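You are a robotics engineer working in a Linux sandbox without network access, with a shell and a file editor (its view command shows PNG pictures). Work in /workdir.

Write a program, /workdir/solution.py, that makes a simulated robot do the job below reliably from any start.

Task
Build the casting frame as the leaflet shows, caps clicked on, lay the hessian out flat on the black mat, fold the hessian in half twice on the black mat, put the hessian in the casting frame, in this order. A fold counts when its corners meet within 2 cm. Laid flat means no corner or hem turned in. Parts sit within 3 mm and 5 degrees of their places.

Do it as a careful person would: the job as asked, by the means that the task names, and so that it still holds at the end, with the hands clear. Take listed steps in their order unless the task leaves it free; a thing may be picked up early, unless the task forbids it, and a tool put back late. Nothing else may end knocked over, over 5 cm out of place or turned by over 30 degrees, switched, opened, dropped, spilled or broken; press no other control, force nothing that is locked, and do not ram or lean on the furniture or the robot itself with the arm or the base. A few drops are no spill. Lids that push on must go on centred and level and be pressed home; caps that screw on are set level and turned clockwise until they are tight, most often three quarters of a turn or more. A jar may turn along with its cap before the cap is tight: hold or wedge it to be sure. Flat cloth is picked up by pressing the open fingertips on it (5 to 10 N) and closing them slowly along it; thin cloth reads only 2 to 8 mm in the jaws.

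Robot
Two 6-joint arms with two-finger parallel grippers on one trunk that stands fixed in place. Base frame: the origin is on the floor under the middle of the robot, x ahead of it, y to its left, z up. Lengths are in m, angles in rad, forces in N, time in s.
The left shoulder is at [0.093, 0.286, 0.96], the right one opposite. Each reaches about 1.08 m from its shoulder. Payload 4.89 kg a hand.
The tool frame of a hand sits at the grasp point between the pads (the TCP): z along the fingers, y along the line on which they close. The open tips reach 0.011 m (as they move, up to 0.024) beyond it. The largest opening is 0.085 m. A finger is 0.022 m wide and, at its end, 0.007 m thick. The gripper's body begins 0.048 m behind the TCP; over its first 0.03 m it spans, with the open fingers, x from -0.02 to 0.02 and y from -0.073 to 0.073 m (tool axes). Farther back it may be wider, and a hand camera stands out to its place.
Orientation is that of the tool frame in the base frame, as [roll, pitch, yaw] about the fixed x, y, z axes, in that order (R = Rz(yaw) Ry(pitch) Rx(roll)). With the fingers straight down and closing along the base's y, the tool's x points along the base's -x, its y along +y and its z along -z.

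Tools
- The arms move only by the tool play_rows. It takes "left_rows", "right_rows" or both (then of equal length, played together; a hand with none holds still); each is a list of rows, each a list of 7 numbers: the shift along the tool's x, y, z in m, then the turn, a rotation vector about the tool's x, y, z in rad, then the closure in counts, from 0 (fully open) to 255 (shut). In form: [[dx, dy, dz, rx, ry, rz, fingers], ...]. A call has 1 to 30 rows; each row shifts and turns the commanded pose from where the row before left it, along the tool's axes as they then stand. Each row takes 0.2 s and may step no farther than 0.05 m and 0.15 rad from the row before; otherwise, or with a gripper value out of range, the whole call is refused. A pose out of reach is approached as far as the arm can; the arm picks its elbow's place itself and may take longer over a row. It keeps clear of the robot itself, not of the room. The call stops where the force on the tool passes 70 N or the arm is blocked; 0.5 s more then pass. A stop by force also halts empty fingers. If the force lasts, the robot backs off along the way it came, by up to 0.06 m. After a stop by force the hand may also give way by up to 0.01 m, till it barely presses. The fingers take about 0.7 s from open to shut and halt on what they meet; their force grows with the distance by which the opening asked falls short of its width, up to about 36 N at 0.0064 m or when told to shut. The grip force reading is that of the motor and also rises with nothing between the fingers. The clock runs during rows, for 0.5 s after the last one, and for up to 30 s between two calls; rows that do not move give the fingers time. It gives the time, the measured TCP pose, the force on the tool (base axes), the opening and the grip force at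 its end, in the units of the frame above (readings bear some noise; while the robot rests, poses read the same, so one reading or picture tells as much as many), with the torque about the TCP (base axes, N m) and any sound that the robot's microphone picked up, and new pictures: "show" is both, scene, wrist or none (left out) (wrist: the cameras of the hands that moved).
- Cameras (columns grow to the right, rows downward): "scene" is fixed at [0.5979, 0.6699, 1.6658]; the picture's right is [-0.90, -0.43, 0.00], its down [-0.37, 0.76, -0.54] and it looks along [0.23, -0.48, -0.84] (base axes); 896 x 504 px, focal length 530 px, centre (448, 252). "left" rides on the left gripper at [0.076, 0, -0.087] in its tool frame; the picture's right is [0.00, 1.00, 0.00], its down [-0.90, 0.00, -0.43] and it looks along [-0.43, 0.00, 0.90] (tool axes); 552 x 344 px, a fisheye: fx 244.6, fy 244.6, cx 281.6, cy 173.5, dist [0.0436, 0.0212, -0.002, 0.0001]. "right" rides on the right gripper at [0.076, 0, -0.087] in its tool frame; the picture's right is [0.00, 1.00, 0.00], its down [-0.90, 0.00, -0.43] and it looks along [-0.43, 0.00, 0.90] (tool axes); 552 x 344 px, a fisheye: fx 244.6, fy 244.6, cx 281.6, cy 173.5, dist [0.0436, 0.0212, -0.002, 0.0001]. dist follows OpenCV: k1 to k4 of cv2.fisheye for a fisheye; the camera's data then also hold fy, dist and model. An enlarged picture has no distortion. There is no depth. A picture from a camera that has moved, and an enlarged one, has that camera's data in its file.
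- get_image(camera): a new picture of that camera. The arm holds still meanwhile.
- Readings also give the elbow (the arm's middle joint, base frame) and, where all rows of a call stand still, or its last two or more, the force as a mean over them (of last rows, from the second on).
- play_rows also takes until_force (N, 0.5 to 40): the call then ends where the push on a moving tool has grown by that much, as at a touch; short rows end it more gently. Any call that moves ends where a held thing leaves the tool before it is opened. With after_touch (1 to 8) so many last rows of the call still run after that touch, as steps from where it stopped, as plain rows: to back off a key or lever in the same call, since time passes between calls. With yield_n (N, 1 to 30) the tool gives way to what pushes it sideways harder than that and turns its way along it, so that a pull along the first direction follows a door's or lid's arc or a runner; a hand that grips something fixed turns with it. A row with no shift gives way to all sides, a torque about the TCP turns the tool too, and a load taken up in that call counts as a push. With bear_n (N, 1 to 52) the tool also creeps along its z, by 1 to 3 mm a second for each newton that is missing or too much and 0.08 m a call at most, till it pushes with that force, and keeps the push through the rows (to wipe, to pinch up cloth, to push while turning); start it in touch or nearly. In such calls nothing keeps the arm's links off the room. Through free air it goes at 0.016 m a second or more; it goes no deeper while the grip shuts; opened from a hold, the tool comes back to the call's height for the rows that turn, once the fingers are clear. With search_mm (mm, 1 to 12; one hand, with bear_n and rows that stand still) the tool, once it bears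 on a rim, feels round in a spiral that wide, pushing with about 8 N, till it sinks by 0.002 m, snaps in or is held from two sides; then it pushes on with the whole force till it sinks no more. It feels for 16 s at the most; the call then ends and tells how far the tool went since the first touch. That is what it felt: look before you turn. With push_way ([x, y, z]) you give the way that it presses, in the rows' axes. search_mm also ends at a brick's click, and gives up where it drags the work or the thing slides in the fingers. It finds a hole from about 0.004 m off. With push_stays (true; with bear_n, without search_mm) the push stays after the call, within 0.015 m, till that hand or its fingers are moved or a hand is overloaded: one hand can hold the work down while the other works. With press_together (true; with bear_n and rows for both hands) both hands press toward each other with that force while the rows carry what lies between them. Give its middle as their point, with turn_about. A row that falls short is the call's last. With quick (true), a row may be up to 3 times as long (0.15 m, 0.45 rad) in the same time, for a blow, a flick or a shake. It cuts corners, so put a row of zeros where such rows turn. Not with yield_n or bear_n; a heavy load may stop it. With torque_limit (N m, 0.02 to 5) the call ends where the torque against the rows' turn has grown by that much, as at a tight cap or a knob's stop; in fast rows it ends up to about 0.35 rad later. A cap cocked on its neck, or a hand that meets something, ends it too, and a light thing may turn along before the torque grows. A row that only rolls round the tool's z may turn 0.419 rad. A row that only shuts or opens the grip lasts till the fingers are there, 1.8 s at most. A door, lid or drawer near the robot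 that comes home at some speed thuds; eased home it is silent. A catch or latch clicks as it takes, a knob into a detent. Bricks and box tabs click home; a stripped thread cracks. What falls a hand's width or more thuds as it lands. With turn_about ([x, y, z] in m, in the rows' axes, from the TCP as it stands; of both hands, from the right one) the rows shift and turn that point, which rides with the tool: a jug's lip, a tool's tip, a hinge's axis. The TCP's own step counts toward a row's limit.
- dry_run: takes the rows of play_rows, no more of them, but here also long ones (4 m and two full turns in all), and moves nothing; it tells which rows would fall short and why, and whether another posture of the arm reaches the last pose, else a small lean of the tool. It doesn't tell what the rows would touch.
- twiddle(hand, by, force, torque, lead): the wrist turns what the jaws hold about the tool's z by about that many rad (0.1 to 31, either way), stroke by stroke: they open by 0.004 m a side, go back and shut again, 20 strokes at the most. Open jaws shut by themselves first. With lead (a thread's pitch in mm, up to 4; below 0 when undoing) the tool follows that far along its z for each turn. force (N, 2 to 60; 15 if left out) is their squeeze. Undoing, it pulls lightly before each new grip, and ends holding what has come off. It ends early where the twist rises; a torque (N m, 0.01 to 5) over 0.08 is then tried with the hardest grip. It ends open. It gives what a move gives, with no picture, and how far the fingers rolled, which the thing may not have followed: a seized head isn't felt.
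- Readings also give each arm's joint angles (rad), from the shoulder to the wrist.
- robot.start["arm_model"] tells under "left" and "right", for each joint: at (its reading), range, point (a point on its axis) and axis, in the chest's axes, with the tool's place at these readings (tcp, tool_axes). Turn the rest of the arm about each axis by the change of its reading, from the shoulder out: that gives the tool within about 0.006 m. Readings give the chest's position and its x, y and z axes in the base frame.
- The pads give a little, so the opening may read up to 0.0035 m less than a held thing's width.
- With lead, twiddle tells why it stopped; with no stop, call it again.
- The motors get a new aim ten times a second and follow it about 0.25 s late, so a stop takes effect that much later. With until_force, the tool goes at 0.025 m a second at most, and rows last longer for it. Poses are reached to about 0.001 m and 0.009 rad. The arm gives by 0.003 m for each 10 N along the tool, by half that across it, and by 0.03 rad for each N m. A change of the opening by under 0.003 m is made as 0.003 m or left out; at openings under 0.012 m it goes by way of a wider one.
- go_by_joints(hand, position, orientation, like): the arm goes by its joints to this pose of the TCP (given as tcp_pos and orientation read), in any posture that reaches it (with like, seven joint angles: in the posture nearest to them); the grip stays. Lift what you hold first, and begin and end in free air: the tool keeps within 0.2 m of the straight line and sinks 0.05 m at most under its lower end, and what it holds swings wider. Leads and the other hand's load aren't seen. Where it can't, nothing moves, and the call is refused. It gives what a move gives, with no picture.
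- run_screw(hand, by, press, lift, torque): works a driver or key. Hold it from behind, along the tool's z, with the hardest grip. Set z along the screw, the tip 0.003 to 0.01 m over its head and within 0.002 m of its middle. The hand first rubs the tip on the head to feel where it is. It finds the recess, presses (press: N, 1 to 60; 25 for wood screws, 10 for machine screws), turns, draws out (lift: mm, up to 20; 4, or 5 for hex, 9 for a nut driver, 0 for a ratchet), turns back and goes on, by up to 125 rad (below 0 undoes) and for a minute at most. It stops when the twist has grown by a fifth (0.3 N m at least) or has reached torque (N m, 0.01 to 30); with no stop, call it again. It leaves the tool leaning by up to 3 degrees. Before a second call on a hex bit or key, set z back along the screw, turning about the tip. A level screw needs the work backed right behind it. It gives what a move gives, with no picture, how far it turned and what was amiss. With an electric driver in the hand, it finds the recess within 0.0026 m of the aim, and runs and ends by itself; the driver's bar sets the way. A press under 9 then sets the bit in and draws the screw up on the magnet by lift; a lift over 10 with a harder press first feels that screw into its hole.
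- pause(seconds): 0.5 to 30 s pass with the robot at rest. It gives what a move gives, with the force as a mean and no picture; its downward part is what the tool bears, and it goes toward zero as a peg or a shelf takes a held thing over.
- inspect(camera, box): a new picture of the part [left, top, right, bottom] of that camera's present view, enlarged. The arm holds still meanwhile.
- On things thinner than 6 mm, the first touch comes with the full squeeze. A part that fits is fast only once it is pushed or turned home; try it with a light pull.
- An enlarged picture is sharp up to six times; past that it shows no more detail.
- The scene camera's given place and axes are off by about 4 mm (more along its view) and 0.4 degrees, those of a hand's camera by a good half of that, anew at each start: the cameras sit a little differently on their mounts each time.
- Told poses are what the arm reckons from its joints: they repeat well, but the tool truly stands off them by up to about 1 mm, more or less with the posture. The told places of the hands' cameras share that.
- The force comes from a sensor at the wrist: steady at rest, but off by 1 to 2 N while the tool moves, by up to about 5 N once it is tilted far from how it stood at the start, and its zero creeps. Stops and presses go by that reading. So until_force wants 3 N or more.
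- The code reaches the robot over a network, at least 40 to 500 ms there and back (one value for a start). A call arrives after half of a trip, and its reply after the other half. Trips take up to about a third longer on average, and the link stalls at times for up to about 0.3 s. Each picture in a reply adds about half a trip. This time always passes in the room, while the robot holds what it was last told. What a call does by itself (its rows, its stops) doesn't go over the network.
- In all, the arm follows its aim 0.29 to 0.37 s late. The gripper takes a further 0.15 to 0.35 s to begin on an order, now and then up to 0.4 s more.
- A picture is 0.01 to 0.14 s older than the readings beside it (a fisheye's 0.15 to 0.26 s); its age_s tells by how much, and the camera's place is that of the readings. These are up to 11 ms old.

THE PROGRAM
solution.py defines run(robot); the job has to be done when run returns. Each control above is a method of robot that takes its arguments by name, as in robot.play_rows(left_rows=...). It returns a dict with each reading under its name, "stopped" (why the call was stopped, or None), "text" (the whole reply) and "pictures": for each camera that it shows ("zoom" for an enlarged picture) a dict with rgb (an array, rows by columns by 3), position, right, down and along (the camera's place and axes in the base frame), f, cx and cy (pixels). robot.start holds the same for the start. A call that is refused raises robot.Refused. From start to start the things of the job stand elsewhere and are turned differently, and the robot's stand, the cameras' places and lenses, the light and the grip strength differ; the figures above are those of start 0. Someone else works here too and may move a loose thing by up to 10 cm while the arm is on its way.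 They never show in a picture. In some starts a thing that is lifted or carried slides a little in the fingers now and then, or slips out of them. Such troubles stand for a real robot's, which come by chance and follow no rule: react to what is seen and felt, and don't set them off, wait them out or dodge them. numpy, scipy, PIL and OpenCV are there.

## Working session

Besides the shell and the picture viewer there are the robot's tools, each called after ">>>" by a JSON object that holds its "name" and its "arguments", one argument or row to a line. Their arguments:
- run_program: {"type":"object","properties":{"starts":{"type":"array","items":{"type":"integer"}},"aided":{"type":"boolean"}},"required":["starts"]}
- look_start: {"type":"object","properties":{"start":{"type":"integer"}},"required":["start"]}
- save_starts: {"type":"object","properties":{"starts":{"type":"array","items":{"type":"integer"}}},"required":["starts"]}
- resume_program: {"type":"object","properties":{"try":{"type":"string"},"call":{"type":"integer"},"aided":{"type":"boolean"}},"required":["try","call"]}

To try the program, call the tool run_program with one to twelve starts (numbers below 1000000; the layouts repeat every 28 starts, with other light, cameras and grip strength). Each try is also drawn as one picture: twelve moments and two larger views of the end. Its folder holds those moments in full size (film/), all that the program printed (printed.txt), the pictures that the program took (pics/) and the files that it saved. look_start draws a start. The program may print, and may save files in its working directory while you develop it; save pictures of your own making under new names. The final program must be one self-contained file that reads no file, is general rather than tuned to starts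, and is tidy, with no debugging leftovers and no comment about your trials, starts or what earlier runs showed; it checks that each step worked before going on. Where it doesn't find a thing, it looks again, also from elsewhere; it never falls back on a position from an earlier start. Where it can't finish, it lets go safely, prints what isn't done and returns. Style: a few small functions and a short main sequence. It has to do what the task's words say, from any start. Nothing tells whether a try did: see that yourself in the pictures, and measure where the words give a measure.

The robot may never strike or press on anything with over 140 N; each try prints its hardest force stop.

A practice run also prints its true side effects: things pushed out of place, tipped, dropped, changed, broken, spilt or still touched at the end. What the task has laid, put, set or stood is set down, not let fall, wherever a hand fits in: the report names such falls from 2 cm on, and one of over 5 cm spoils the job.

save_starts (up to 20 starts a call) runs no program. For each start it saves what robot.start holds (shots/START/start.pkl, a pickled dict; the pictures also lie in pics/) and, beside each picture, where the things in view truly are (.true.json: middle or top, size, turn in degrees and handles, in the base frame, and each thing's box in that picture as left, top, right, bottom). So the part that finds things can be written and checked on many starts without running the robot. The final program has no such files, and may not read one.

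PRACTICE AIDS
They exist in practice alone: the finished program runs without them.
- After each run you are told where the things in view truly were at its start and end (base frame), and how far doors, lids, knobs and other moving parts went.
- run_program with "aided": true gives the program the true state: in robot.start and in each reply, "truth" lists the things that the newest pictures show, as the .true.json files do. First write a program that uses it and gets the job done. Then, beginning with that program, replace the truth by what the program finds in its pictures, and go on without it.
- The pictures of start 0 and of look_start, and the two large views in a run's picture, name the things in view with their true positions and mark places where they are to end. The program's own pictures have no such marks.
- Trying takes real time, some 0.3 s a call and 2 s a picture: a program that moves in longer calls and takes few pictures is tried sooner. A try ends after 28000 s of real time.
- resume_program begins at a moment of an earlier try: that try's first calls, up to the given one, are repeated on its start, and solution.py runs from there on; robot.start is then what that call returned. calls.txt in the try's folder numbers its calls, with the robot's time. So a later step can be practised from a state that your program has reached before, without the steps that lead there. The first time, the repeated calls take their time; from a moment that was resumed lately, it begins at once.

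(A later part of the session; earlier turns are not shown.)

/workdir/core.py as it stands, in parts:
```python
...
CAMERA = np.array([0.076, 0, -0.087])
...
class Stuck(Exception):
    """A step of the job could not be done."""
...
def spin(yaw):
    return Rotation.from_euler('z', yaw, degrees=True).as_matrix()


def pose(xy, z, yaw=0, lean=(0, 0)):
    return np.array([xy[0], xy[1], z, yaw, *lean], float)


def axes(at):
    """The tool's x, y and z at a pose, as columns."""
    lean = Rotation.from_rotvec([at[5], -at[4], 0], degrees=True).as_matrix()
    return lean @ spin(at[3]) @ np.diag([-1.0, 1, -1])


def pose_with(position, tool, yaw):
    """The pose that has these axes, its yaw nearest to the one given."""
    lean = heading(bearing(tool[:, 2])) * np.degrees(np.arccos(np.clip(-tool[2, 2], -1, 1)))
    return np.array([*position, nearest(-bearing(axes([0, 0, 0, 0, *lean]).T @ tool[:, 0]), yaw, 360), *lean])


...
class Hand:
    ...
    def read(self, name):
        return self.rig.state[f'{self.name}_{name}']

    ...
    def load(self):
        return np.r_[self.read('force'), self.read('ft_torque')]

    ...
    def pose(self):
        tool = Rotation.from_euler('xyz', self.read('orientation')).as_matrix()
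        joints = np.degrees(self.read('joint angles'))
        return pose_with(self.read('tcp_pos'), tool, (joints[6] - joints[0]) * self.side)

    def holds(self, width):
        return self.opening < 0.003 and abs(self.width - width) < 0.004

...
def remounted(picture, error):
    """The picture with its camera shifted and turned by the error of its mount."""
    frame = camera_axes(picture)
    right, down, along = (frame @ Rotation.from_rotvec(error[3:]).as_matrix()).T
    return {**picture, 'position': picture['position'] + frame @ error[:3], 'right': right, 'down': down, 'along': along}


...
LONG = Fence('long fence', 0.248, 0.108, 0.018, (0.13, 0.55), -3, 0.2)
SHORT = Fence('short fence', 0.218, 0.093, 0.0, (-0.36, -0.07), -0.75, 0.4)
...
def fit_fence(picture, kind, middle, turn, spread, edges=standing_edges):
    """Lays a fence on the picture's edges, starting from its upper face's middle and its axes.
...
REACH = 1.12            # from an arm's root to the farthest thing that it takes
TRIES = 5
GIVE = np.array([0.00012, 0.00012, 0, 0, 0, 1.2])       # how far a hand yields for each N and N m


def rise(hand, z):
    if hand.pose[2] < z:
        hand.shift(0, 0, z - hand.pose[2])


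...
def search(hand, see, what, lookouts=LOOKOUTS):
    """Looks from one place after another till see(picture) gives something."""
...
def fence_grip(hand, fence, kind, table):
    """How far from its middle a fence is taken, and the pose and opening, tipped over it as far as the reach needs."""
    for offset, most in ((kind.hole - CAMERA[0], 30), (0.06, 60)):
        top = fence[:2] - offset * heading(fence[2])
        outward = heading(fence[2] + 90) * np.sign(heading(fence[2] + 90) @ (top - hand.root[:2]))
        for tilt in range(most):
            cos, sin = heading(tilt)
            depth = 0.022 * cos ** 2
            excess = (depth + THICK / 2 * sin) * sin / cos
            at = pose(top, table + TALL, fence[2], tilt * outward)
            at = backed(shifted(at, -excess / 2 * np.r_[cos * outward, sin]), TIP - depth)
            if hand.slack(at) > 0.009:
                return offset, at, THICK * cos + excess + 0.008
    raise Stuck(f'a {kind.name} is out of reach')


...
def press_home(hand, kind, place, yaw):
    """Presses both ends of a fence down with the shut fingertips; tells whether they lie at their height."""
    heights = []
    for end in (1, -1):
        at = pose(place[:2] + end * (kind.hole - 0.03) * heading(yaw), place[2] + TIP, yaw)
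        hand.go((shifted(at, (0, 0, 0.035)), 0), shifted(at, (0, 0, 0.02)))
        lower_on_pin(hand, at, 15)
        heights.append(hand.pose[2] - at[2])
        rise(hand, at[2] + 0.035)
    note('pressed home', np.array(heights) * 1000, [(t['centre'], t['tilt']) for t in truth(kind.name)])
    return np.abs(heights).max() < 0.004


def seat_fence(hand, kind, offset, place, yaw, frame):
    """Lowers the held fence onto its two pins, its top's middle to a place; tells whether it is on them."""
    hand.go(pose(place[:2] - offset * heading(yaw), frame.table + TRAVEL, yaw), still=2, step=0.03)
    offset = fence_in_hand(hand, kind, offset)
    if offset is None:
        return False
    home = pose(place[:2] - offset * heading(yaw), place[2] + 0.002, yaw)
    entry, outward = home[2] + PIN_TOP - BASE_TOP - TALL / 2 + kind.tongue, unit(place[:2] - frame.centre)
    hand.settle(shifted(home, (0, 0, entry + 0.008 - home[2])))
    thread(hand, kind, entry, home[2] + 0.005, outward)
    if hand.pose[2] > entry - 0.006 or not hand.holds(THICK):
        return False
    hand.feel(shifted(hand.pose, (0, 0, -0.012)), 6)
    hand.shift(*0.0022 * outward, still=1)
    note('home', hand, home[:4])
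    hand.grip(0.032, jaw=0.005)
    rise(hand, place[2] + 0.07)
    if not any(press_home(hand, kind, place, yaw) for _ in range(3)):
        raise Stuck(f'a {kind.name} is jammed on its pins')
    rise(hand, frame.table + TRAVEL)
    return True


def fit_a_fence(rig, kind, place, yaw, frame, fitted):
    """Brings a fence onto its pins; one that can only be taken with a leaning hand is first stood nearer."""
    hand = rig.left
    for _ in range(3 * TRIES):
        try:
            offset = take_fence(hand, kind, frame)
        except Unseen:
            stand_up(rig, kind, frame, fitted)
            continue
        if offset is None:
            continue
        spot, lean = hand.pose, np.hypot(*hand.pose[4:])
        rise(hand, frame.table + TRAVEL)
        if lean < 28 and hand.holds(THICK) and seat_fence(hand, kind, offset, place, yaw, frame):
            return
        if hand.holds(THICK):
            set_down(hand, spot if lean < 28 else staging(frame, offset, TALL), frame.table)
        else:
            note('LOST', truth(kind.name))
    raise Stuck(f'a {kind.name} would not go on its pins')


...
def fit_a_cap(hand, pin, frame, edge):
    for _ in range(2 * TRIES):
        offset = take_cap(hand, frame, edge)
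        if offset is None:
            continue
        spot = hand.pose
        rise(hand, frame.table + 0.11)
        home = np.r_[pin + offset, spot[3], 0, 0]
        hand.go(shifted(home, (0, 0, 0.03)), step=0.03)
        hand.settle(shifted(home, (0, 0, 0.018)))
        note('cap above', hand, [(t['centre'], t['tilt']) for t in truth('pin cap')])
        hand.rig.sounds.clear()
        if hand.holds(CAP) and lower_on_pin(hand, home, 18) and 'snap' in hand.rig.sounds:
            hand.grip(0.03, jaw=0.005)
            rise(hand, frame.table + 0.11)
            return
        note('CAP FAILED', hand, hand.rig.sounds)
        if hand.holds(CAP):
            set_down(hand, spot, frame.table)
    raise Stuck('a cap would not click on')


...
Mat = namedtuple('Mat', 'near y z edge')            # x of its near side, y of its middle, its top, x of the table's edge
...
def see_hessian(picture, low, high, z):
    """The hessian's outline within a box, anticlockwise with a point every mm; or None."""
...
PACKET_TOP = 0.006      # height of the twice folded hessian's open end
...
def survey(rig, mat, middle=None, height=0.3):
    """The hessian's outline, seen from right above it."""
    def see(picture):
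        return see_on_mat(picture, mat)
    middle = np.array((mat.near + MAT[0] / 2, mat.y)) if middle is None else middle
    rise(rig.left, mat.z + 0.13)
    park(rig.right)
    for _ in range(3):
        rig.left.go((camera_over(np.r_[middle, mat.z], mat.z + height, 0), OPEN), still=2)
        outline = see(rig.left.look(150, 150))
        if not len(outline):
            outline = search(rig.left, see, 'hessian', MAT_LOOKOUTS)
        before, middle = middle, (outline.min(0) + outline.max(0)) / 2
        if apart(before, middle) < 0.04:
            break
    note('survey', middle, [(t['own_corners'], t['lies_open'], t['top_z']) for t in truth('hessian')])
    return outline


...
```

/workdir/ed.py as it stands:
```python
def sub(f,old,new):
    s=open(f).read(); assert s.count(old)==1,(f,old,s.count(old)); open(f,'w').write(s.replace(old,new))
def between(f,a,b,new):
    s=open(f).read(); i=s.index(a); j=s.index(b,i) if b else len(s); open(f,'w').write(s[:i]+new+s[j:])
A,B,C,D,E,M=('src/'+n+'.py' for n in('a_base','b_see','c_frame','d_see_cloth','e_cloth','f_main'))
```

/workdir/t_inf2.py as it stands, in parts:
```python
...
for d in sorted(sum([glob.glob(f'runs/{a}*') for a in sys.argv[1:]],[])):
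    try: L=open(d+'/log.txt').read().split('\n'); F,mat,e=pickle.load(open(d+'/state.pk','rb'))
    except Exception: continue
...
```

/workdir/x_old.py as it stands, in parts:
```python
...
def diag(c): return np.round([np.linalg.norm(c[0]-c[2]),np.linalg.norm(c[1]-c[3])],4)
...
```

```bash
cd /workdir; cat > t_hand.py <<'EOF'
import sys,re,glob,pickle,numpy as np,core
from core import *
core.note=lambda *a:None
def cases():
    out=[]
    for f in sorted(glob.glob('runs/*/log.txt')):
        if int(f[5:8])<40: continue
        for l in open(f):
            m=re.match(r'\[\d+ p(\d+) \d+s\] in hand',l)
            if not m: continue
            try: p=pickle.load(open(f[:-7]+'p%03d.pkl'%int(m[1]),'rb'))
            except Exception: continue
            if not p.get('truth') or p.get('err') is None: continue
            r=p['read']; tool=Rotation.from_euler('xyz',r['left_orientation']).as_matrix(); at=pose_with(r['left_tcp_pos'],tool,-45)
            ts=[t for t in p['truth'] if 'fence' in t['name'] and t['centre'][2]>0.82]
            if not ts: continue
            t=ts[0]; kind=LONG if 'long' in t['name'] else SHORT
            turn=axes(at)@np.diag([-1.0,1,-1]); d=(np.array(t['centre'])-at[:3])@turn
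            off=min((kind.hole-0.076,0.06),key=lambda o:abs(o-d[0]))
            p=remounted(p,p['err']); p={k:p[k] for k in ('rgb','position','right','down','along','f','cx','cy')}
            out.append((f[5:-8]+':'+m[1],p,kind.name,at,off,d+(0,0,0.018),t['tilt']))
    return out
if __name__=='__main__':
    C=cases(); pickle.dump(C,open('hand_cases.pk','wb')); print(len(C))
    for n in ('long fence','short fence'):
        for o in (0.017,0.032,0.06):
            D=np.array([c[5]-(c[4],0,0) for c in C if c[2]==n and abs(c[4]-o)<0.001 and c[6]<2])
            if len(D): print(n,o,len(D),(D.mean(0)*1000).round(1),(D.std(0)*1000).round(1),(D.min(0)*1000).round(1),(D.max(0)*1000).round(1))
    print([(c[0],c[2][0],c[4].__round__(3),(1000*(c[5]-(c[4],0,0))).round().tolist(),c[6]) for c in C if c[6]>=2 or abs(c[5][0]-c[4])>0.004 or abs(c[5][2]+0.003)>0.004])
EOF
python3 t_hand.py
```

```text
194
long fence 0.032 82 [ 0.4 -0.  -1.6] [1.1 0.5 0.9] [-1.9 -1.5 -3.4] [3.3 0.9 1.9]
short fence 0.017 90 [ 0.7  0.1 -2. ] [1.2 0.4 1.2] [-2.5 -1.1 -6.7] [3.  1.1 1.5]
short fence 0.06 8 [ 1.5 -0.  -3.4] [1.2 0.4 1.7] [-0.2 -0.8 -6.4] [ 4.1  0.6 -0.9]
[('076_start58:9', 'l', 0.032, [-1.0, 0.0, -7.0], 4), ('076_start59:13', 'l', 0.032, [-0.0, 0.0, -5.0], 4), ('076_start64:9', 'l', 0.032, [2.0, -1.0, -4.0], 3), ('076_start64:22', 's', 0.017, [1.0, 0.0, -5.0], 3), ('076_start65:28', 's', 0.017, [1.0, 0.0, -8.0], 5), ('076_start66:9', 'l', 0.032, [1.0, -1.0, -5.0], 4), ('080_start56:9', 'l', 0.032, [-1.0, 1.0, -6.0], 3), ('080_start58:9', 'l', 0.032, [-0.0, -0.0, -6.0], 3), ('080_start62:12', 'l', 0.032, [0.0, -0.0, -5.0], 5), ('080_start64:57', 's', 0.017, [1.0, 0.0, 1.0], 0), ('080_start66:9', 'l', 0.032, [-1.0, -1.0, -4.0], 3), ('081_start59:18', 'l', 0.032, [2.0, -1.0, -3.0], 4), ('082_start66:60',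 'l', 0.032, [-2.0, -1.0, 2.0], 1), ('083_start69:49', 'l', 0.032, [-1.0, -0.0, 1.0], 0), ('093_start101:20', 's', 0.06, [4.0, -0.0, -4.0], 0), ('093_start110:11', 'l', 0.032, [1.0, 0.0, -6.0], 4), ('093_start110:17', 's', 0.017, [1.0, 0.0, -11.0], 5), ('093_start98:17', 's', 0.017, [-1.0, -0.0, -7.0], 2)]
```

```bash
cd /workdir; cat > t_hand2.py <<'EOF'
import pickle,numpy as np,core
from core import *
from multiprocessing import Pool
core.note=lambda *a:None
C=pickle.load(open('hand_cases.pk','rb'))
S=[(0.02,0.0015,0.01),(0.008,0.0015,0.004),(0.006,0.0015,0.002)]
def f(c):
    tag,p,n,at,off,d,tilt=c; kind=LONG if n[0]=='l' else SHORT; turn=axes(at)@np.diag([-1.0,1,-1]); out=[]
    for s in S:
        move,steps=fit_fence(p,kind,at[:3]+turn@(off,0,-0.002),turn,(*s,0,0,0)); _,e,h=np.linalg.norm(steps,axis=-1)
        out.append([off+move[0]-d[0],move[2],e.max(),h.max()])
    return out
R=np.array(Pool(4).map(f,C))
for n in 'ls':
  for o in (0.017,0.032,0.06):
    k=[i for i,c in enumerate(C) if c[2][0]==n and abs(c[4]-o)<0.001]
    if k:
        print(n,o,len(k),'none',np.round(1000*np.array([(lambda x:(x.mean(),x.std(),np.abs(x).max()))(np.array([C[i][4]-C[i][5][0] for i in k]))]),1))
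        for j,s in enumerate(S): e=R[k,j,0]*1000; print('   ',s,e.mean().round(1),e.std().round(1),np.abs(e).max().round(1),'z',np.abs(R[k,j,1]).max().round(4),'ends',R[k,j,2].min().round(2),'holes',R[k,j,3].min().round(2))
EOF
nproc; time python3 t_hand2.py
```

```text
2
l 0.032 92 none [[-0.4  1.1  3.3]]
    (0.02, 0.0015, 0.01) -1.3 1.2 3.8 z 0.0113 ends 0.83 holes 0.23
    (0.008, 0.0015, 0.004) -1.0 1.2 4.0 z 0.0085 ends 0.02 holes 0.31
    (0.006, 0.0015, 0.002) -1.0 1.2 4.0 z 0.0104 ends 0.07 holes 0.26
s 0.017 94 none [[-0.6  1.2  3. ]]
    (0.02, 0.0015, 0.01) -0.5 1.3 3.2 z 0.0087 ends 0.83 holes 0.6
    (0.008, 0.0015, 0.004) -0.4 1.3 2.9 z 0.0088 ends 0.83 holes 0.67
    (0.006, 0.0015, 0.002) -0.3 1.3 3.2 z 0.0083 ends 0.85 holes 0.68
s 0.06 8 none [[-1.5  1.2  4.1]]
    (0.02, 0.0015, 0.01) -5.5 6.5 17.4 z 0.0172 ends 0.64 holes 0.49
    (0.008, 0.0015, 0.004) -2.0 2.7 7.0 z 0.0088 ends 0.64 holes 0.82
    (0.006, 0.0015, 0.002) -3.3 2.8 7.2 z 0.0075 ends 0.64 holes 0.95
real	0m46.808s
user	1m25.681s
sys	0m4.928s
```

```bash
cd /workdir; python3 - <<'EOF'
import glob,re
for f in sorted(glob.glob('runs/*/log.txt')):
    if int(f[5:8])<76: continue
    c=l=0; out=[]
    for s in open(f):
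        if 'in hand' in s: c=l=0
        elif 'caught low' in s: l+=1
        elif 'caught' in s: c+=1
        elif '] home L' in s:
            z=float(re.search(r'L\[\s*\S+\s+\S+\s+([\d.]+)',s)[1]); out.append([c,l,round((z-0.7946)*1000)])
        elif 'pressed home' in s and out: out[-1].append(re.search(r'\[([^\]]*)\] \[\(|\[([^\]]*)\] \[\]',s[s.index('home'):])[0][:16])
    o=[x for x in out if x[0]+x[1]>2 or x[2]>4]
    if o: print(f[5:-8],o)
EOF
```

```text
080_start56 [[6, 0, 3, '[-0.6188 -0.4188']]
080_start58 [[13, 0, 17, '[ 3.5307 15.8307', '[ 3.6307 15.8307', '[ 3.5307 15.7307']]
080_start61 [[3, 0, 1, '[0.2513 0.1513] '], [3, 0, 1, '[0.2513 0.3513] ']]
080_start62 [[7, 0, 1, '[-0.0329 -0.0329']]
080_start65 [[5, 0, 0, '[-1.1834 -1.2834']]
080_start67 [[3, 0, 1, '[0.7009 0.8009] ']]
081_start59 [[2, 9, 25, '[9.5458 0.9458] ', '[0.8458 0.8458] ']]
082_start66 [[4, 5, -1, '[0.8097 1.1097] ']]
083_start68 [[3, 3, 3, '[0.4243 0.5243] ']]
083_start70 [[1, 0, 22, '[0.3951 0.4951] ']]
083_start72 [[4, 0, 26, '[0.8684 0.6684] '], [3, 1, 2, '[0.7684 0.7684] ']]
083_start73 [[1, 0, 40, '[-0.2651 -0.3651'], [3, 3, 2, '[-0.5651 -0.2651']]
093_start100 [[1, 0, 27, '[-0.7035 -0.7035']]
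093_start101 [[4, 0, 32, '[-0.9718 -0.8718'], [3, 0, 1, '[-0.9718 -0.5718'], [1, 2, 2, '[-0.5718 -0.6718']]
093_start98 [[1, 0, 32, '[0.2083 0.2083] '], [0, 9, 6, '[0.3083 0.2083] '], [4, 2, -1, '[0.3083 0.0083] ']]
123_start121 [[0, 0, 15, '[0.2366 0.1366] '], [1, 0, 31, '[0.1366 0.1366] '], [1, 2, 1, '[0.1366 0.2366] '], [3, 3, 0, '[0.1366 0.1366] ']]
123_start123 [[9, 0, 26, '[-0.4747 -0.5747']]
123_start124 [[3, 0, 13, '[0.0464 0.3464] ']]
123_start125 [[6, 9, 14, '[40.1552  0.0552', '[ 39.0552 -12.54', '[-12.4448 -12.54']]
123_start126 [[0, 1, 6, '[-0.7579 -0.7579'], [0, 4, 2, '[-0.8579 -1.0579']]
123_start127 [[2, 0, 31, '[0.63 0.53] [('], [2, 2, 3, '[0.53 0.63] [('], [1, 2, 0, '[0.73 0.63] [(']]
```

```bash
cd /workdir; python3 - <<'EOF'
from ed import *
sub(C,"TRIES = 5\n","TRIES = 5\nEND_GRIP = 0.06         # from the middle of a fence that is too far away to be taken under the camera\n")
sub(C,"((kind.hole - CAMERA[0], 30), (0.06, 60))","((kind.hole - CAMERA[0], 29), (END_GRIP, 60))")
sub(C,"""        spot, lean = hand.pose, np.hypot(*hand.pose[4:])
""","""        spot = hand.pose
""")
sub(C,"if lean < 28 and hand.holds(THICK) and seat_fence","if offset < END_GRIP and hand.holds(THICK) and seat_fence")
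sub(C,"spot if lean < 28 else staging","spot if offset < END_GRIP else staging")
sub(C,"one that can only be taken with a leaning hand is first stood nearer","one that can only be taken by its end is first stood nearer")
sub(C,"""tells whether they lie at their height.\"\"\"""","""gives how far they lie over their height.\"\"\"""")
sub(C,"    return np.abs(heights).max() < 0.004\n","    return np.array(heights)\n")
sub(C,"""    if not any(press_home(hand, kind, place, yaw) for _ in range(3)):
        raise Stuck(f'a {kind.name} is jammed on its pins')
    rise(hand, frame.table + TRAVEL)
    return True
""","""    for _ in range(3):
        heights = press_home(hand, kind, place, yaw)
        if heights.max() < 0.004:
            rise(hand, frame.table + TRAVEL)
            return heights.min() > -0.004
    raise Stuck(f'a {kind.name} is jammed on its pins')
""")
EOF
cat > t_first.py <<'EOF'
import glob,re,sys,numpy as np
for f in sorted(glob.glob('runs/*/log.txt')):
    if int(f[5:8])<int(sys.argv[1]): continue
    L=open(f).read().split('\n'); k=[i for i,s in enumerate(L) if 'GAPS lay' in s and '[764, 93' in s]
    if not k: continue
    out=[]
    for s in L[k[0]+1:]:
        if 'pinch ' in s: out.append(s.split('pinch ')[1][0]+re.search(r'w=([\d.]+)',s)[1][3:])
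        elif 'taut' in s: out.append('taut'+s.split('taut ')[1][2:5]+' '+'/'.join(x[3:] for x in re.findall(r'w=([\d.]+)',s)))
        elif 'SLIPPED' in s: out.append('SLIP'); break
        elif 'survey' in s:
            m=re.search(r'\(\[\[.*\]\], [\d.]+, [\d.]+\)',s)
            if m: c,o,z=eval(m[0]); c=np.array(c)*1000; out.append(f"{np.round(c[:,:2]).astype(int).tolist()} sides {np.linalg.norm(c-np.roll(c,1,0),axis=1).round().astype(int).tolist()} {o} {z}".replace(', ',','))
            break
    print(f[5:-8].replace('start',''),*out)
EOF
python3 t_first.py 88
```

```text
088_93 R019 L019 taut204 019/019 [[925,90],[929,-161],[661,-177],[651,75]] sides [274,251,268,252] 1.0 0.751
088_94 R022 L025 taut198 022/025 [[925,84],[928,-165],[658,-178],[651,71]] sides [274,249,270,249] 1.0 0.754
090_100 R024 L027 taut211 021/027 [[925,91],[922,-160],[660,-176],[649,77]] sides [276,251,263,253] 0.97 0.752
090_101 R02 L029 taut210 02/029 [[924,94],[925,-157],[655,-170],[649,79]] sides [275,251,270,249] 1.0 0.751
090_102 R02 L028 taut200 02/028 [[909,102],[922,-148],[652,-172],[641,80]] sides [269,250,271,252] 1.0 0.751
090_103 R019 L022 taut201 019/022 [[912,109],[926,-143],[653,-172],[642,81]] sides [271,252,275,253] 1.0 0.751
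090_104 R02 L024 taut206 02/024 [[927,95],[932,-156],[663,-175],[651,75]] sides [277,251,270,250] 0.99 0.752
090_105 R017 L024 taut202 02/024 [[909,101],[914,-153],[642,-161],[637,88]] sides [272,254,272,249] 1.0 0.749
090_106 R021 L023 taut203 021/023 [[904,107],[909,-147],[636,-157],[634,90]] sides [271,254,273,247] 1.0 0.752
090_107 R02 L02 taut204 02/02 [[929,86],[931,-166],[659,-166],[655,72]] sides [274,252,272,238] 0.97 0.757
093_100 R021 L024 taut207 021/024 [[907,109],[914,-145],[642,-154],[638,91]] sides [270,254,272,245] 1.0 0.752
093_101 R016 L023 taut210 016/023 [[920,87],[922,-161],[651,-171],[648,74]] sides [272,248,271,245] 0.98 0.755
093_104 R02 L027 taut206 02/024 [[927,88],[930,-165],[660,-178],[652,70]] sides [276,253,270,248] 0.99 0.753
093_108 R02 L024 taut208 024/024 [[925,91],[929,-160],[657,-174],[650,75]] sides [275,251,272,249] 1.0 0.751
093_109 R017 L02 taut205 017/02 [[927,92],[928,-159],[660,-173],[651,76]] sides [276,251,268,249] 0.99 0.751
093_110 R02 L023 taut206 02/023 [[906,107],[908,-146],[636,-156],[635,92]] sides [271,253,272,248] 1.0 0.752
093_111 R024 L024 taut203 021/024 [[924,85],[923,-164],[657,-177],[650,75]] sides [274,249,266,252] 0.98 0.753
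093_98 R02 L02 taut201 02/02 [[917,86],[923,-163],[653,-176],[647,68]] sides [271,249,270,244] 0.99 0.755
098_100 R021 L024 taut207 021/024 [[929,88],[932,-165],[662,-174],[655,75]] sides [274,253,270,249] 0.99 0.752
098_101 R016 L023 taut210 016/023 [[923,91],[920,-163],[647,-170],[652,82]] sides [271,254,273,252] 0.99 0.751
098_104 R02 L024 taut205 02/024 [[922,84],[933,-153],[664,-177],[650,74]] sides [272,237,270,252] 0.97 0.758
098_106 R021 L023 taut203 021/023 [[923,92],[930,-163],[658,-173],[651,75]] sides [273,255,272,248] 1.0 0.752
098_109 R02 L023 taut204 017/023 [[925,95],[931,-156],[661,-174],[650,76]] sides [276,251,271,250] 0.99 0.754
098_110 R016 L02 taut207 016/02 [[904,116],[915,-138],[644,-154],[633,94]] sides [272,254,272,248] 1.0 0.751
098_111 R021 L024 taut199 021/024 [[915,106],[928,-143],[659,-172],[642,81]] sides [274,249,271,254] 0.99 0.752
098_112 R021 L025 taut208 021/025 [[924,92],[926,-159],[657,-178],[651,77]] sides [273,251,270,255] 0.99 0.752
100_106 R021 L023 taut203 021/023 [[907,107],[912,-146],[640,-158],[636,92]] sides [271,253,272,250] 1.0 0.75
100_111 R024 L024 taut205 024/024 [[925,89],[927,-162],[655,-173],[650,76]] sides [275,251,272,249] 1.0 0.753
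100_112 R015 L029 taut199 015/025 [[925,96],[930,-156],[661,-171],[650,73]] sides [276,252,270,244] 0.98 0.752
100_113 R024 L027 taut209 021/027 [[902,108],[908,-147],[637,-160],[630,90]] sides [273,255,271,250] 1.0 0.75
100_114 R02 L02 taut202 02/02 [[915,92],[923,-158],[656,-178],[645,73]] sides [271,250,268,251] 0.98 0.751
100_115 R019 L019 taut206 023/019 [[903,105],[905,-149],[633,-159],[630,91]] sides [273,254,272,250] 1.0 0.75
100_116 R016 L027 taut194 016/027 [[905,104],[917,-151],[646,-161],[635,83]] sides [271,255,271,245] 1.0 0.755
100_117 R024 L02 taut205 027/02 [[907,110],[917,-144],[646,-157],[637,87]] sides [271,254,271,244] 1.0 0.752
100_118 R025 L025 taut193 025/025 [[916,99],[929,-150],[658,-173],[643,76]] sides [274,249,272,249] 1.0 0.754
100_119 R02 L023 taut203 02/023 [[919,89],[922,-160],[653,-176],[647,73]] sides [272,249,270,249] 0.98 0.752
115_106 R021 L023 taut206 021/023 [[910,111],[921,-144],[647,-161],[640,87]] sides [271,255,275,248] 1.0 0.751
115_111 R021 L028 taut196 021/028 [[916,93],[918,-158],[647,-170],[642,80]] sides [274,251,271,250] 1.0 0.75
115_112 R015 L029 SLIP
115_114 R023 L023 taut211 02/023 [[907,111],[913,-143],[644,-158],[634,92]] sides [274,254,270,250] 1.0 0.751
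115_116 R02 L023 taut203 02/023 [[926,86],[929,-167],[656,-166],[652,71]] sides [274,253,273,237] 0.98 0.755
115_117 R024 L024 taut205 024/024 [[907,105],[911,-150],[638,-157],[636,90]] sides [271,255,273,247] 1.0 0.751
115_118 R02 L025 taut199 02/025 [[890,120],[899,-134],[624,-144],[619,102]] sides [272,254,275,246] 0.99 0.751
115_119 R02 L023 taut195 02/023 [[920,88],[922,-160],[652,-176],[647,71]] sides [274,248,271,247] 0.98 0.754
123_120 R02 L024 taut204 02/024 [[916,90],[919,-157],[653,-176],[646,75]] sides [270,247,267,251] 0.97 0.751
123_121 R02 L023 taut205 02/023 [[920,89],[920,-161],[650,-174],[645,77]] sides [275,250,270,251] 0.98 0.75
123_122 R02 L023 taut201 02/023 [[915,84],[916,-164],[645,-177],[644,70]] sides [271,248,271,247] 0.99 0.754
123_123 R019 L025 taut205 019/025 [[926,88],[925,-163],[658,-178],[650,75]] sides [276,251,267,253] 1.0 0.752
123_124 R041 L02 taut205 037/02 [[896,54],[894,-197],[639,-188],[622,36]] sides [275,251,255,225] 0.96 0.756
123_126 R023 L023 taut216 023/023 [[904,109],[909,-146],[642,-156],[635,93]] sides [269,255,267,249] 1.0 0.752
123_127 R019 L023 taut203 015/023 [[926,88],[930,-165],[657,-176],[651,72]] sides [275,253,273,248] 1.0 0.753
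```

```bash
cd /workdir; cat > t_even.py <<'EOF'
import sys,re,glob,pickle,numpy as np,core
from core import *
core.note=lambda *a:None
rows=[]
for f in sorted(glob.glob('runs/*/log.txt')):
    if int(f[5:8]) not in (98,100,115,123): continue
    F,mat,e=pickle.load(open(f[:-7]+'state.pk','rb')); mat=Mat(*mat)
    for l in open(f):
        m=re.match(r'\[\d+ p(\d+) \d+s\] excess (\S+)',l)
        if not m: continue
        p=pickle.load(open(f[:-7]+'p%03d.pkl'%int(m[1]),'rb')); h=p['cam']; r=p['read']
        tool=Rotation.from_euler('xyz',r[h+'_orientation']).as_matrix(); at=pose_with(r[h+'_tcp_pos'],tool,0); way=at[3]
        cam,gaze=at[:3]+tool@CAMERA,tool@(-0.26,0,0.97); end=(cam+gaze*(mat.z-cam[2])/gaze[2])[:2]
        P={**remounted(p,p['err']),'cast':p['cast']}
        o=see_hessian(P,end-0.09,end+0.09,mat.z+PACKET_TOP)
        if o is None: continue
        al,ac=((o-end)@spin(way)[:2,:2]).T
        t=[t for t in p['truth'] if t['name']=='hessian']
        if not t: continue
        c=(np.array(t[0]['own_corners'])[:,:2]-end)@spin(way)[:2,:2]*1000
        prof=[np.median(al[(np.abs(ac-a)<0.008)&(al>-0.04)])*1000 for a in (-0.04,-0.02,0,0.02,0.035,0.05)]
        print(f[5:-8].replace('start',''),m[1],h[0],m[2],np.round(prof).astype(int),'low',c[:2].mean(0).round().astype(int),'c3',c[3].round().astype(int),'c2',c[2].round().astype(int))
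EOF
python3 t_even.py 2>/dev/null | grep -v "^098" | cut -c1-140
```

```text
100_106 15 l 0.0024 [4 3 2 0 0 4] low [-13  66] c3 [ 1 70] c2 [-4 69]
100_106 21 r -0.0066 [  6  -1  -7  -4 -18 -34] low [-9 43] c3 [-6 60] c2 [-14  68]
100_111 15 l -0.0046 [ 0 -4 -5 -6 -6  0] low [-7 64] c3 [-7 70] c2 [-9 70]
100_111 21 r -0.0073 [-4 -7 -6 -7 -7 -5] low [-5 59] c3 [-2 66] c2 [-4 67]
100_112 15 l 0.0038 [4 3 3 5 6 8] low [-10  64] c3 [ 4 68] c2 [-3 67]
100_112 21 r -0.0040 [-4 -6 -5 -2 -2 -3] low [-3 59] c3 [ 1 66] c2 [-5 66]
100_113 15 l -0.0039 [ 5 -2 -5 -5 -5 -4] low [-8 66] c3 [-6 70] c2 [-11  72]
100_113 21 r 0.0009 [ 4  1  2  2  2 -1] low [-1 55] c3 [ 3 64] c2 [-2 67]
100_114 15 l 0.0041 [16  8  2  3  5 11] low [-19  61] c3 [11 67] c2 [ 2 68]
100_114 69 l 0.0010 [ 4  0  1 -3 -4 -3] low [-12  70] c3 [-3 55] c2 [-7 57]
100_115 15 l -0.0053 [-4 -7 -6 -7 -7 -3] low [-6 64] c3 [-6 66] c2 [-11  67]
100_115 16 l -0.0025 [ 0 -4 -3 -3 -4 -2] low [-5 65] c3 [-4 68] c2 [-8 69]
100_115 23 r -0.0062 [-6 -8 -7 -7 -6 -3] low [-4 64] c3 [-4 64] c2 [-5 63]
100_116 15 l -0.0041 [-1 -5 -5 -5 -4 -2] low [-4 63] c3 [-4 72] c2 [-12  72]
100_116 21 r 0.0024 [  7  -3   0   7   7 -12] low [ 6 44] c3 [ 9 56] c2 [-22  80]
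100_116 75 l 0.0114 [28 19  9  3  9  9] low [-7 57] c3 [-22  70] c2 [-2 69]
100_116 76 l -0.0037 [ 7  0 -5 -8 -3 -1] low [-6 57] c3 [-30  70] c2 [-10  70]
100_116 83 r 0.0060 [15  6  1  5  7  5] low [ 0 55] c3 [-25  67] c2 [-1 65]
100_117 15 l 0.0018 [ 6  0 -2  2  3  9] low [-14  66] c3 [ 5 65] c2 [-2 64]
100_117 21 r -0.0011 [  5   0   0   0 -11 -29] low [-6 46] c3 [-1 59] c2 [-7 64]
100_117 49 l 0.0045 [14 -2  5  9 11  4] low [-44  38] c3 [-18  56] c2 [-11  56]
100_118 15 l -0.0032 [ 3 -6 -8 -2 -4 -3] low [-5 63] c3 [-6 71] c2 [-16  72]
100_118 44 l -0.0032 [ 5 -2 -4 -4 -4  0] low [-5 69] c3 [-7 75] c2 [-4 65]
100_118 51 r 0.0001 [ 18   3   2   0 -20 -30] low [-18  51] c3 [-7 52] c2 [-3 51]
100_119 15 l -0.0073 [ 3 -4 -7 -8 -8 -3] low [-4 65] c3 [-6 70] c2 [-13  71]
100_119 16 l -0.0032 [ 0 -3 -3 -3 -3 -1] low [-3 65] c3 [-5 70] c2 [-9 70]
100_119 22 r -0.0021 [ 1 -7 -3  2  6 -6] low [11 45] c3 [12 53] c2 [-17  79]
115_106 15 l 0.0006 [8 2 2 1 1 3] low [-7 64] c3 [-1 70] c2 [-4 69]
115_106 21 r -0.0062 [-2 -6 -5 -5 -1 -2] low [-1 59] c3 [ 0 65] c2 [-4 66]
115_111 15 l -0.0004 [ 2 -2 -2 -1 -1  4] low [-8 62] c3 [-4 68] c2 [-10  68]
115_111 21 r -0.0061 [-3 -6 -5 -5 -5 -3] low [-6 61] c3 [-2 64] c2 [-8 66]
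115_114 15 l -0.0031 [ 4 -2 -1 -1 -2  3] low [-5 62] c3 [-2 67] c2 [-10  66]
115_114 16 l -0.0017 [ 2 -2 -2 -3 -4 -1] low [-7 63] c3 [-2 68] c2 [-9 67]
115_114 22 r -0.0059 [-4 -6 -5 -6  1 -3] low [-4 56] c3 [-2 64] c2 [-9 64]
115_116 17 l -0.0004 [11  3  0 -1  0  3] low [-5 64] c3 [ 1 68] c2 [-4 67]
115_117 15 l -0.0004 [ 9  1 -2 -2 -2  2] low [-12  65] c3 [-4 70] c2 [-6 66]
115_117 21 r -0.0003 [ 6  0  0 -2 -2  2] low [-5 60] c3 [-1 63] c2 [-3 59]
115_118 15 l 0.0005 [ 2 -2 -1  1  2  2] low [-8 66] c3 [ 0 70] c2 [-3 70]
115_118 21 r 0.0030 [5 2 2 4 4 4] low [-7 63] c3 [-2 63] c2 [-5 64]
115_119 15 l -0.0031 [ 0 -5 -6 -3 -1  0] low [-7 66] c3 [-6 68] c2 [-9 71]
115_119 16 l -0.0025 [-4 -7 -7 -5 -2 -2] low [-10  66] c3 [-7 69] c2 [-9 71]
115_119 22 r -0.0007 [ 0 -3 -1  0  1  2] low [-5 59] c3 [-2 63] c2 [-5 65]
123_120 40 l -0.0011 [ 1 -2 -4 -3 -2  4] low [-9 63] c3 [ 0 70] c2 [-6 71]
123_120 46 r 0.0013 [ 3 -2  1  2  7  8] low [ 1 53] c3 [ 1 62] c2 [-11  66]
123_121 39 l -0.0060 [  6  -1  -8  -9 -10  -8] low [-4 61] c3 [-12  74] c2 [-20  73]
123_121 40 l -0.0032 [ 1 -2 -4 -4 -6 -6] low [-4 60] c3 [-8 73] c2 [-14  73]
123_121 41 l -0.0011 [ 4  1 -2 -2 -4 -5] low [-5 61] c3 [-7 75] c2 [-13  74]
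123_121 47 r 0.0011 [  3  -8  -1   5   7 -19] low [ 5 44] c3 [ 5 59] c2 [-25  82]
123_122 38 l -0.0025 [ 6  0 -3 -4 -5 -2] low [-9 62] c3 [-3 74] c2 [-10  76]
123_122 44 r -0.0050 [-2 -5 -5 -5 -5  3] low [ 0 55] c3 [ 1 65] c2 [-4 67]
123_123 36 l -0.0044 [-1 -4 -4 -5 -7 -3] low [-5 65] c3 [-4 73] c2 [-12  74]
123_123 37 l -0.0031 [ 1 -2 -3 -3 -4  0] low [-4 65] c3 [ 0 74] c2 [-8 75]
123_123 38 l -0.0011 [ 2  0 -1 -2 -3  1] low [-4 65] c3 [ 0 74] c2 [-7 74]
123_123 44 r -0.0050 [-2 -6 -4 -5 -6  3] low [-3 59] c3 [-1 66] c2 [-7 67]
123_124 43 l -0.0027 [ 3  1 -3 -3 -1  4] low [-10  66] c3 [-8 75] c2 [-14  48]
123_124 49 r -0.0014 [ 1 -2 -2 -2  0  4] low [-2 61] c3 [-3 69] c2 [-10  41]
123_126 44 l -0.0074 [  3  -3  -7  -8 -10  -6] low [-6 65] c3 [-7 73] c2 [-15  76]
123_126 45 l -0.0025 [ 3  0 -2 -4 -5 -3] low [-6 65] c3 [-4 73] c2 [-11  76]
123_126 51 r 0.0021 [7 3 3 1 1 7] low [-1 59] c3 [ 0 66] c2 [-6 69]
123_127 41 l -0.0060 [ 4 -2 -4 -6 -6 -5] low [-7 65] c3 [-5 71] c2 [-10  72]
123_127 42 l -0.0011 [ 5  1 -1 -2 -2 -1] low [-7 65] c3 [-3 72] c2 [-6 72]
123_127 48 r -0.0062 [-3 -7 -7 -7 -7  1] low [-5 59] c3 [-3 64] c2 [-7 64]
```

```bash
cd /workdir; cat > t_even2.py <<'EOF'
import re,glob,numpy as np
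for f in sorted(glob.glob('runs/*/log.txt')):
    if int(f[5:8]) not in (100,115,123): continue
    L=open(f).read().split('\n'); k=[i for i,s in enumerate(L) if 'GAPS fold1' in s]
    if not k: continue
    k=k[0]; q=np.array([float(x) for x in re.findall(r'-?\d+\.\d*',L[k-1].split('oblong')[1])][:8]).reshape(4,2)*1000
    c=lambda s:np.array(eval(s.split(' c ')[1].rsplit(']',1)[0]+']'))
    c1=c(L[k]); e=[s for s in L[k:] if 'GAPS even' in s][0]; c2=c(e)
    print(f[5:-8].replace('start',''),'far mid',q[2:].mean(0).round(1),'FL',q[3].round(1),'FR',q[2].round(1),'true',c1[0,:2],c1[1,:2],'later',(c2-c1)[:2,:2].tolist(),'near',q[:2,1].mean().round(1),q[0,1].round(1),c1[2:,1])
EOF
python3 t_even2.py
```

```text
100_106 far mid [849. -40.] FL [850.6  25.2] FR [ 847.5 -105.2] true [848  22] [847  21] later [[-12, 5], [-10, 3]] near -30.8 34.1 [28 29]
100_111 far mid [848.9 -38.2] FL [852.4  27.6] FR [ 845.4 -103.9] true [847  26] [846  25] later [[-5, 0], [-3, -1]] near -32.1 34.0 [27 28]
100_112 far mid [852.8 -40.2] FL [854.5  25.5] FR [ 851.2 -105.8] true [850  23] [849  24] later [[-7, 2], [-5, -1]] near -31.0 34.5 [29 29]
100_113 far mid [845.5 -37.7] FL [846.9  27.5] FR [ 844.1 -102.9] true [845  25] [845  24] later [[-8, 5], [-6, 4]] near -33.6 32.2 [29 28]
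100_114 far mid [849.  -37.4] FL [850.7  28.7] FR [ 847.3 -103.6] true [847  25] [848  24] later [[-18, 0], [-18, -1]] near -29.3 35.6 [28 29]
100_115 far mid [847.9 -39.6] FL [848.6  26. ] FR [ 847.2 -105.2] true [848  23] [848  21] later [[-6, 3], [-4, 2]] near -30.0 35.5 [31 29]
100_116 far mid [845.8 -43.3] FL [847.5  22.4] FR [ 844.1 -109. ] true [846  21] [847  19] later [[-5, 1], [-4, 0]] near -32.9 32.9 [29 30]
100_117 far mid [846.5 -40.6] FL [848.1  24.3] FR [ 844.9 -105.5] true [846  23] [846  22] later [[-14, 3], [-13, 3]] near -33.1 32.3 [26 28]
100_118 far mid [847.8 -40.6] FL [848.   24.8] FR [ 847.5 -105.9] true [846  23] [848  21] later [[-3, 0], [-3, -1]] near -33.3 31.8 [26 27]
100_119 far mid [846.6 -41.2] FL [848.2  23.4] FR [ 844.9 -105.9] true [847  23] [847  22] later [[-5, 2], [-4, 1]] near -34.4 30.7 [28 27]
115_106 far mid [846.6 -40.2] FL [849.8  24.7] FR [ 843.3 -105. ] true [846  24] [847  23] later [[-5, 1], [-3, 0]] near -32.5 32.5 [28 29]
115_111 far mid [849.1 -39.6] FL [850.4  26.2] FR [ 847.8 -105.3] true [847  24] [847  22] later [[-2, 0], [-2, -1]] near -33.1 31.9 [26 27]
115_114 far mid [846.  -36.6] FL [848.   28.6] FR [ 844.  -101.8] true [846  25] [847  23] later [[-4, 2], [-3, 1]] near -29.1 37.0 [28 29]
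115_116 far mid [844.7 -41.6] FL [846.6  23.4] FR [ 842.8 -106.6] true [846  22] [847  20] later [[-4, 3], [-3, 0]] near -33.9 31.2 [26 26]
115_117 far mid [847.7 -39.8] FL [847.7  25. ] FR [ 847.7 -104.6] true [846  23] [844  23] later [[-6, 3], [-4, 1]] near -36.0 29.8 [18 26]
115_118 far mid [847.2 -39.6] FL [850.   25.3] FR [ 844.4 -104.6] true [846  24] [846  23] later [[-5, 3], [-3, 2]] near -32.3 33.0 [28 29]
115_119 far mid [844.4 -43.1] FL [846.5  21.6] FR [ 842.4 -107.9] true [846  21] [845  19] later [[-6, 3], [-4, 3]] near -36.2 29.2 [28 24]
123_120 far mid [844.6 -37.6] FL [847.2  27.4] FR [ 841.9 -102.5] true [845  25] [847  23] later [[-6, 3], [-6, 1]] near -29.0 36.0 [29 29]
123_121 far mid [845.2 -35.6] FL [847.4  30.5] FR [ 843.1 -101.8] true [847  25] [845  24] later [[-1, 1], [0, 0]] near -29.2 36.1 [30 31]
123_122 far mid [845.4 -40. ] FL [846.8  25. ] FR [ 844.1 -105.1] true [846  24] [846  22] later [[-6, 0], [-5, 0]] near -35.9 29.7 [26 26]
123_123 far mid [844.4 -41.7] FL [847.2  23.5] FR [ 841.5 -106.8] true [846  23] [846  22] later [[-3, 1], [-2, 0]] near -32.8 32.3 [28 29]
123_124 far mid [845.9 -42.9] FL [846.5  22. ] FR [ 845.3 -107.8] true [847  22] [844  18] later [[-8, 2], [-7, 3]] near -37.6 27.8 [-3 27]
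123_126 far mid [845.  -42.6] FL [848.2  23. ] FR [ 841.9 -108.2] true [847  22] [845  21] later [[-5, 1], [-2, 0]] near -35.1 30.8 [27 26]
123_127 far mid [844.  -37.2] FL [845.4  27.2] FR [ 842.6 -101.5] true [845  26] [845  24] later [[-6, 3], [-4, 3]] near -31.3 34.3 [29 29]
```

```bash
cd /workdir; cat > t_even3.py <<'EOF'
import re,glob,numpy as np
R=[]
for f in sorted(glob.glob('runs/*/log.txt')):
    if int(f[5:8]) not in (98,100,115,123): continue
    L=open(f).read().split('\n'); k=[i for i,s in enumerate(L) if 'GAPS fold2' in s]
    if not k: continue
    k=k[0]; nums=lambda s:np.array([float(x) for x in re.findall(r'-?\d+\.\d*',s.split('oblong')[1])])*1000
    c=lambda s:np.array(eval(s.split(' c ')[1].rsplit(']',1)[0]+']'))
    before=[nums(s) for s in L[:k] if 'oblong' in s]; after=[nums(s) for s in L[k:] if 'oblong' in s]
    cc=c(L[k]); r=cc-cc[:2].mean(0); pin=[s for s in L[k:] if 'GAPS pinched' in s]
    rp=c(pin[0])-c(pin[0])[:2].mean(0) if pin else r*0
    q=after[0][:8].reshape(4,2)
    print(f[5:-8].replace('start',''),'strip',before[-2][8:10].round(0),'packet',before[-1][8:10].round(0),after[0][8:10].round(0),'left',round(q[3,0]-q[0,0]),'c3',r[3,:2].round(),'c2',r[2,:2].round(),'pinched c2',rp[2,:2].round())
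    R.append((after[0][8],q[3,0]-q[0,0],r[3,0],r[2,0]))
R=np.array(R); print(np.corrcoef(R.T).round(2)); 
for j in (0,1):
    p=np.polyfit(R[:,j],R[:,2],1); print(p,(np.polyval(p,R[:,j])-R[:,2]).std(),R[:,2].std())
EOF
python3 t_even3.py
```

```text
098_100 strip [278. 131.] packet [143. 135.] [144. 134.] left 143 c3 [5. 4.] c2 [0. 2.] pinched c2 [6. 3.]
098_101 strip [278. 130.] packet [144. 136.] [143. 135.] left 145 c3 [5. 7.] c2 [1. 8.] pinched c2 [4. 8.]
098_104 strip [279. 131.] packet [143. 137.] [143. 136.] left 142 c3 [ 3. 10.] c2 [0. 8.] pinched c2 [4. 8.]
098_106 strip [279. 130.] packet [134. 136.] [139. 134.] left 135 c3 [0. 6.] c2 [-2.  6.] pinched c2 [-10.  14.]
098_109 strip [279. 131.] packet [143. 136.] [144. 136.] left 145 c3 [4. 8.] c2 [0. 8.] pinched c2 [ 2. 10.]
098_110 strip [279. 130.] packet [143. 136.] [143. 135.] left 143 c3 [2. 8.] c2 [-2.  6.] pinched c2 [2. 8.]
098_111 strip [279. 130.] packet [144. 136.] [144. 136.] left 144 c3 [1. 8.] c2 [-6. 10.] pinched c2 [-2. 10.]
098_112 strip [282. 132.] packet [144. 137.] [145. 134.] left 147 c3 [10.  0.] c2 [2. 2.] pinched c2 [8. 3.]
100_106 strip [278. 130.] packet [143. 133.] [141. 134.] left 142 c3 [12.  6.] c2 [8. 6.] pinched c2 [8. 6.]
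100_111 strip [280. 132.] packet [143. 136.] [143. 136.] left 143 c3 [-0.  6.] c2 [-2.  6.] pinched c2 [0. 6.]
100_112 strip [282. 131.] packet [141. 136.] [142. 135.] left 146 c3 [12.  5.] c2 [6. 3.] pinched c2 [8. 3.]
100_113 strip [278. 131.] packet [142. 135.] [142. 134.] left 141 c3 [2. 4.] c2 [-3.  6.] pinched c2 [-1.  7.]
100_114 strip [280. 131.] packet [154. 135.] [154. 137.] left 154 c3 [30.  6.] c2 [18. 10.] pinched c2 [0. 0.]
100_115 strip [280. 131.] packet [134. 133.] [138. 132.] left 134 c3 [2. 4.] c2 [-2.  4.] pinched c2 [5. 2.]
100_116 strip [278. 132.] packet [142. 136.] [142. 136.] left 141 c3 [0. 8.] c2 [-8. 10.] pinched c2 [-32.  26.]
100_117 strip [278. 130.] packet [143. 133.] [143. 132.] left 146 c3 [18.  0.] c2 [14. -2.] pinched c2 [14. -2.]
100_118 strip [280. 130.] packet [142. 136.] [142. 136.] left 142 c3 [-1.  8.] c2 [-11.  10.] pinched c2 [ 7. -4.]
100_119 strip [277. 130.] packet [141. 134.] [141. 134.] left 141 c3 [-2.  5.] c2 [-6.  5.] pinched c2 [-26.  23.]
115_106 strip [278. 130.] packet [136. 134.] [139. 132.] left 137 c3 [4. 5.] c2 [4. 4.] pinched c2 [8. 4.]
115_111 strip [280. 131.] packet [143. 136.] [145. 135.] left 146 c3 [3. 4.] c2 [-2.  4.] pinched c2 [1. 6.]
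115_114 strip [278. 131.] packet [136. 136.] [139. 134.] left 137 c3 [5. 6.] c2 [-1.  4.] pinched c2 [-0.  6.]
115_116 strip [277. 130.] packet [136. 137.] [139. 136.] left 139 c3 [5. 6.] c2 [2. 4.] pinched c2 [0. 0.]
115_117 strip [280. 131.] packet [142. 135.] [143. 132.] left 145 c3 [7. 1.] c2 [ 5. -4.] pinched c2 [11. -3.]
115_118 strip [280. 130.] packet [142. 133.] [143. 132.] left 143 c3 [7. 2.] c2 [4. 2.] pinched c2 [10.  2.]
115_119 strip [277. 130.] packet [142. 134.] [142. 134.] left 142 c3 [2. 3.] c2 [0. 5.] pinched c2 [4. 6.]
123_120 strip [277. 130.] packet [139. 137.] [141. 137.] left 146 c3 [9. 8.] c2 [4. 9.] pinched c2 [3. 8.]
123_121 strip [279. 132.] packet [143. 140.] [143. 140.] left 141 c3 [-4. 13.] c2 [-8. 11.] pinched c2 [-26.  26.]
123_122 strip [279. 131.] packet [143. 140.] [145. 138.] left 148 c3 [ 6. 11.] c2 [-2. 13.] pinched c2 [ 2. 12.]
123_123 strip [277. 130.] packet [143. 136.] [144. 135.] left 145 c3 [4. 8.] c2 [-2.  8.] pinched c2 [2. 8.]
123_124 strip [276. 130.] packet [144. 136.] [144. 136.] left 145 c3 [2. 8.] c2 [ -5. -20.] pinched c2 [  1. -18.]
123_126 strip [277. 132.] packet [143. 137.] [144. 137.] left 144 c3 [2. 8.] c2 [-5. 11.] pinched c2 [ 2. 12.]
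123_127 strip [276. 130.] packet [142. 136.] [142. 135.] left 140 c3 [4. 6.] c2 [1. 6.] pinched c2 [6. 5.]
[[1.   0.87 0.56 0.32]
 [0.87 1.   0.61 0.41]
 [0.56 0.61 1.   0.91]
 [0.32 0.41 0.91 1.  ]]
[   1.32338128 -183.79549823] 5.269458466976619 6.368083717601002
[   0.97549212 -134.40582064] 5.0692305089249 6.368083717601002
```

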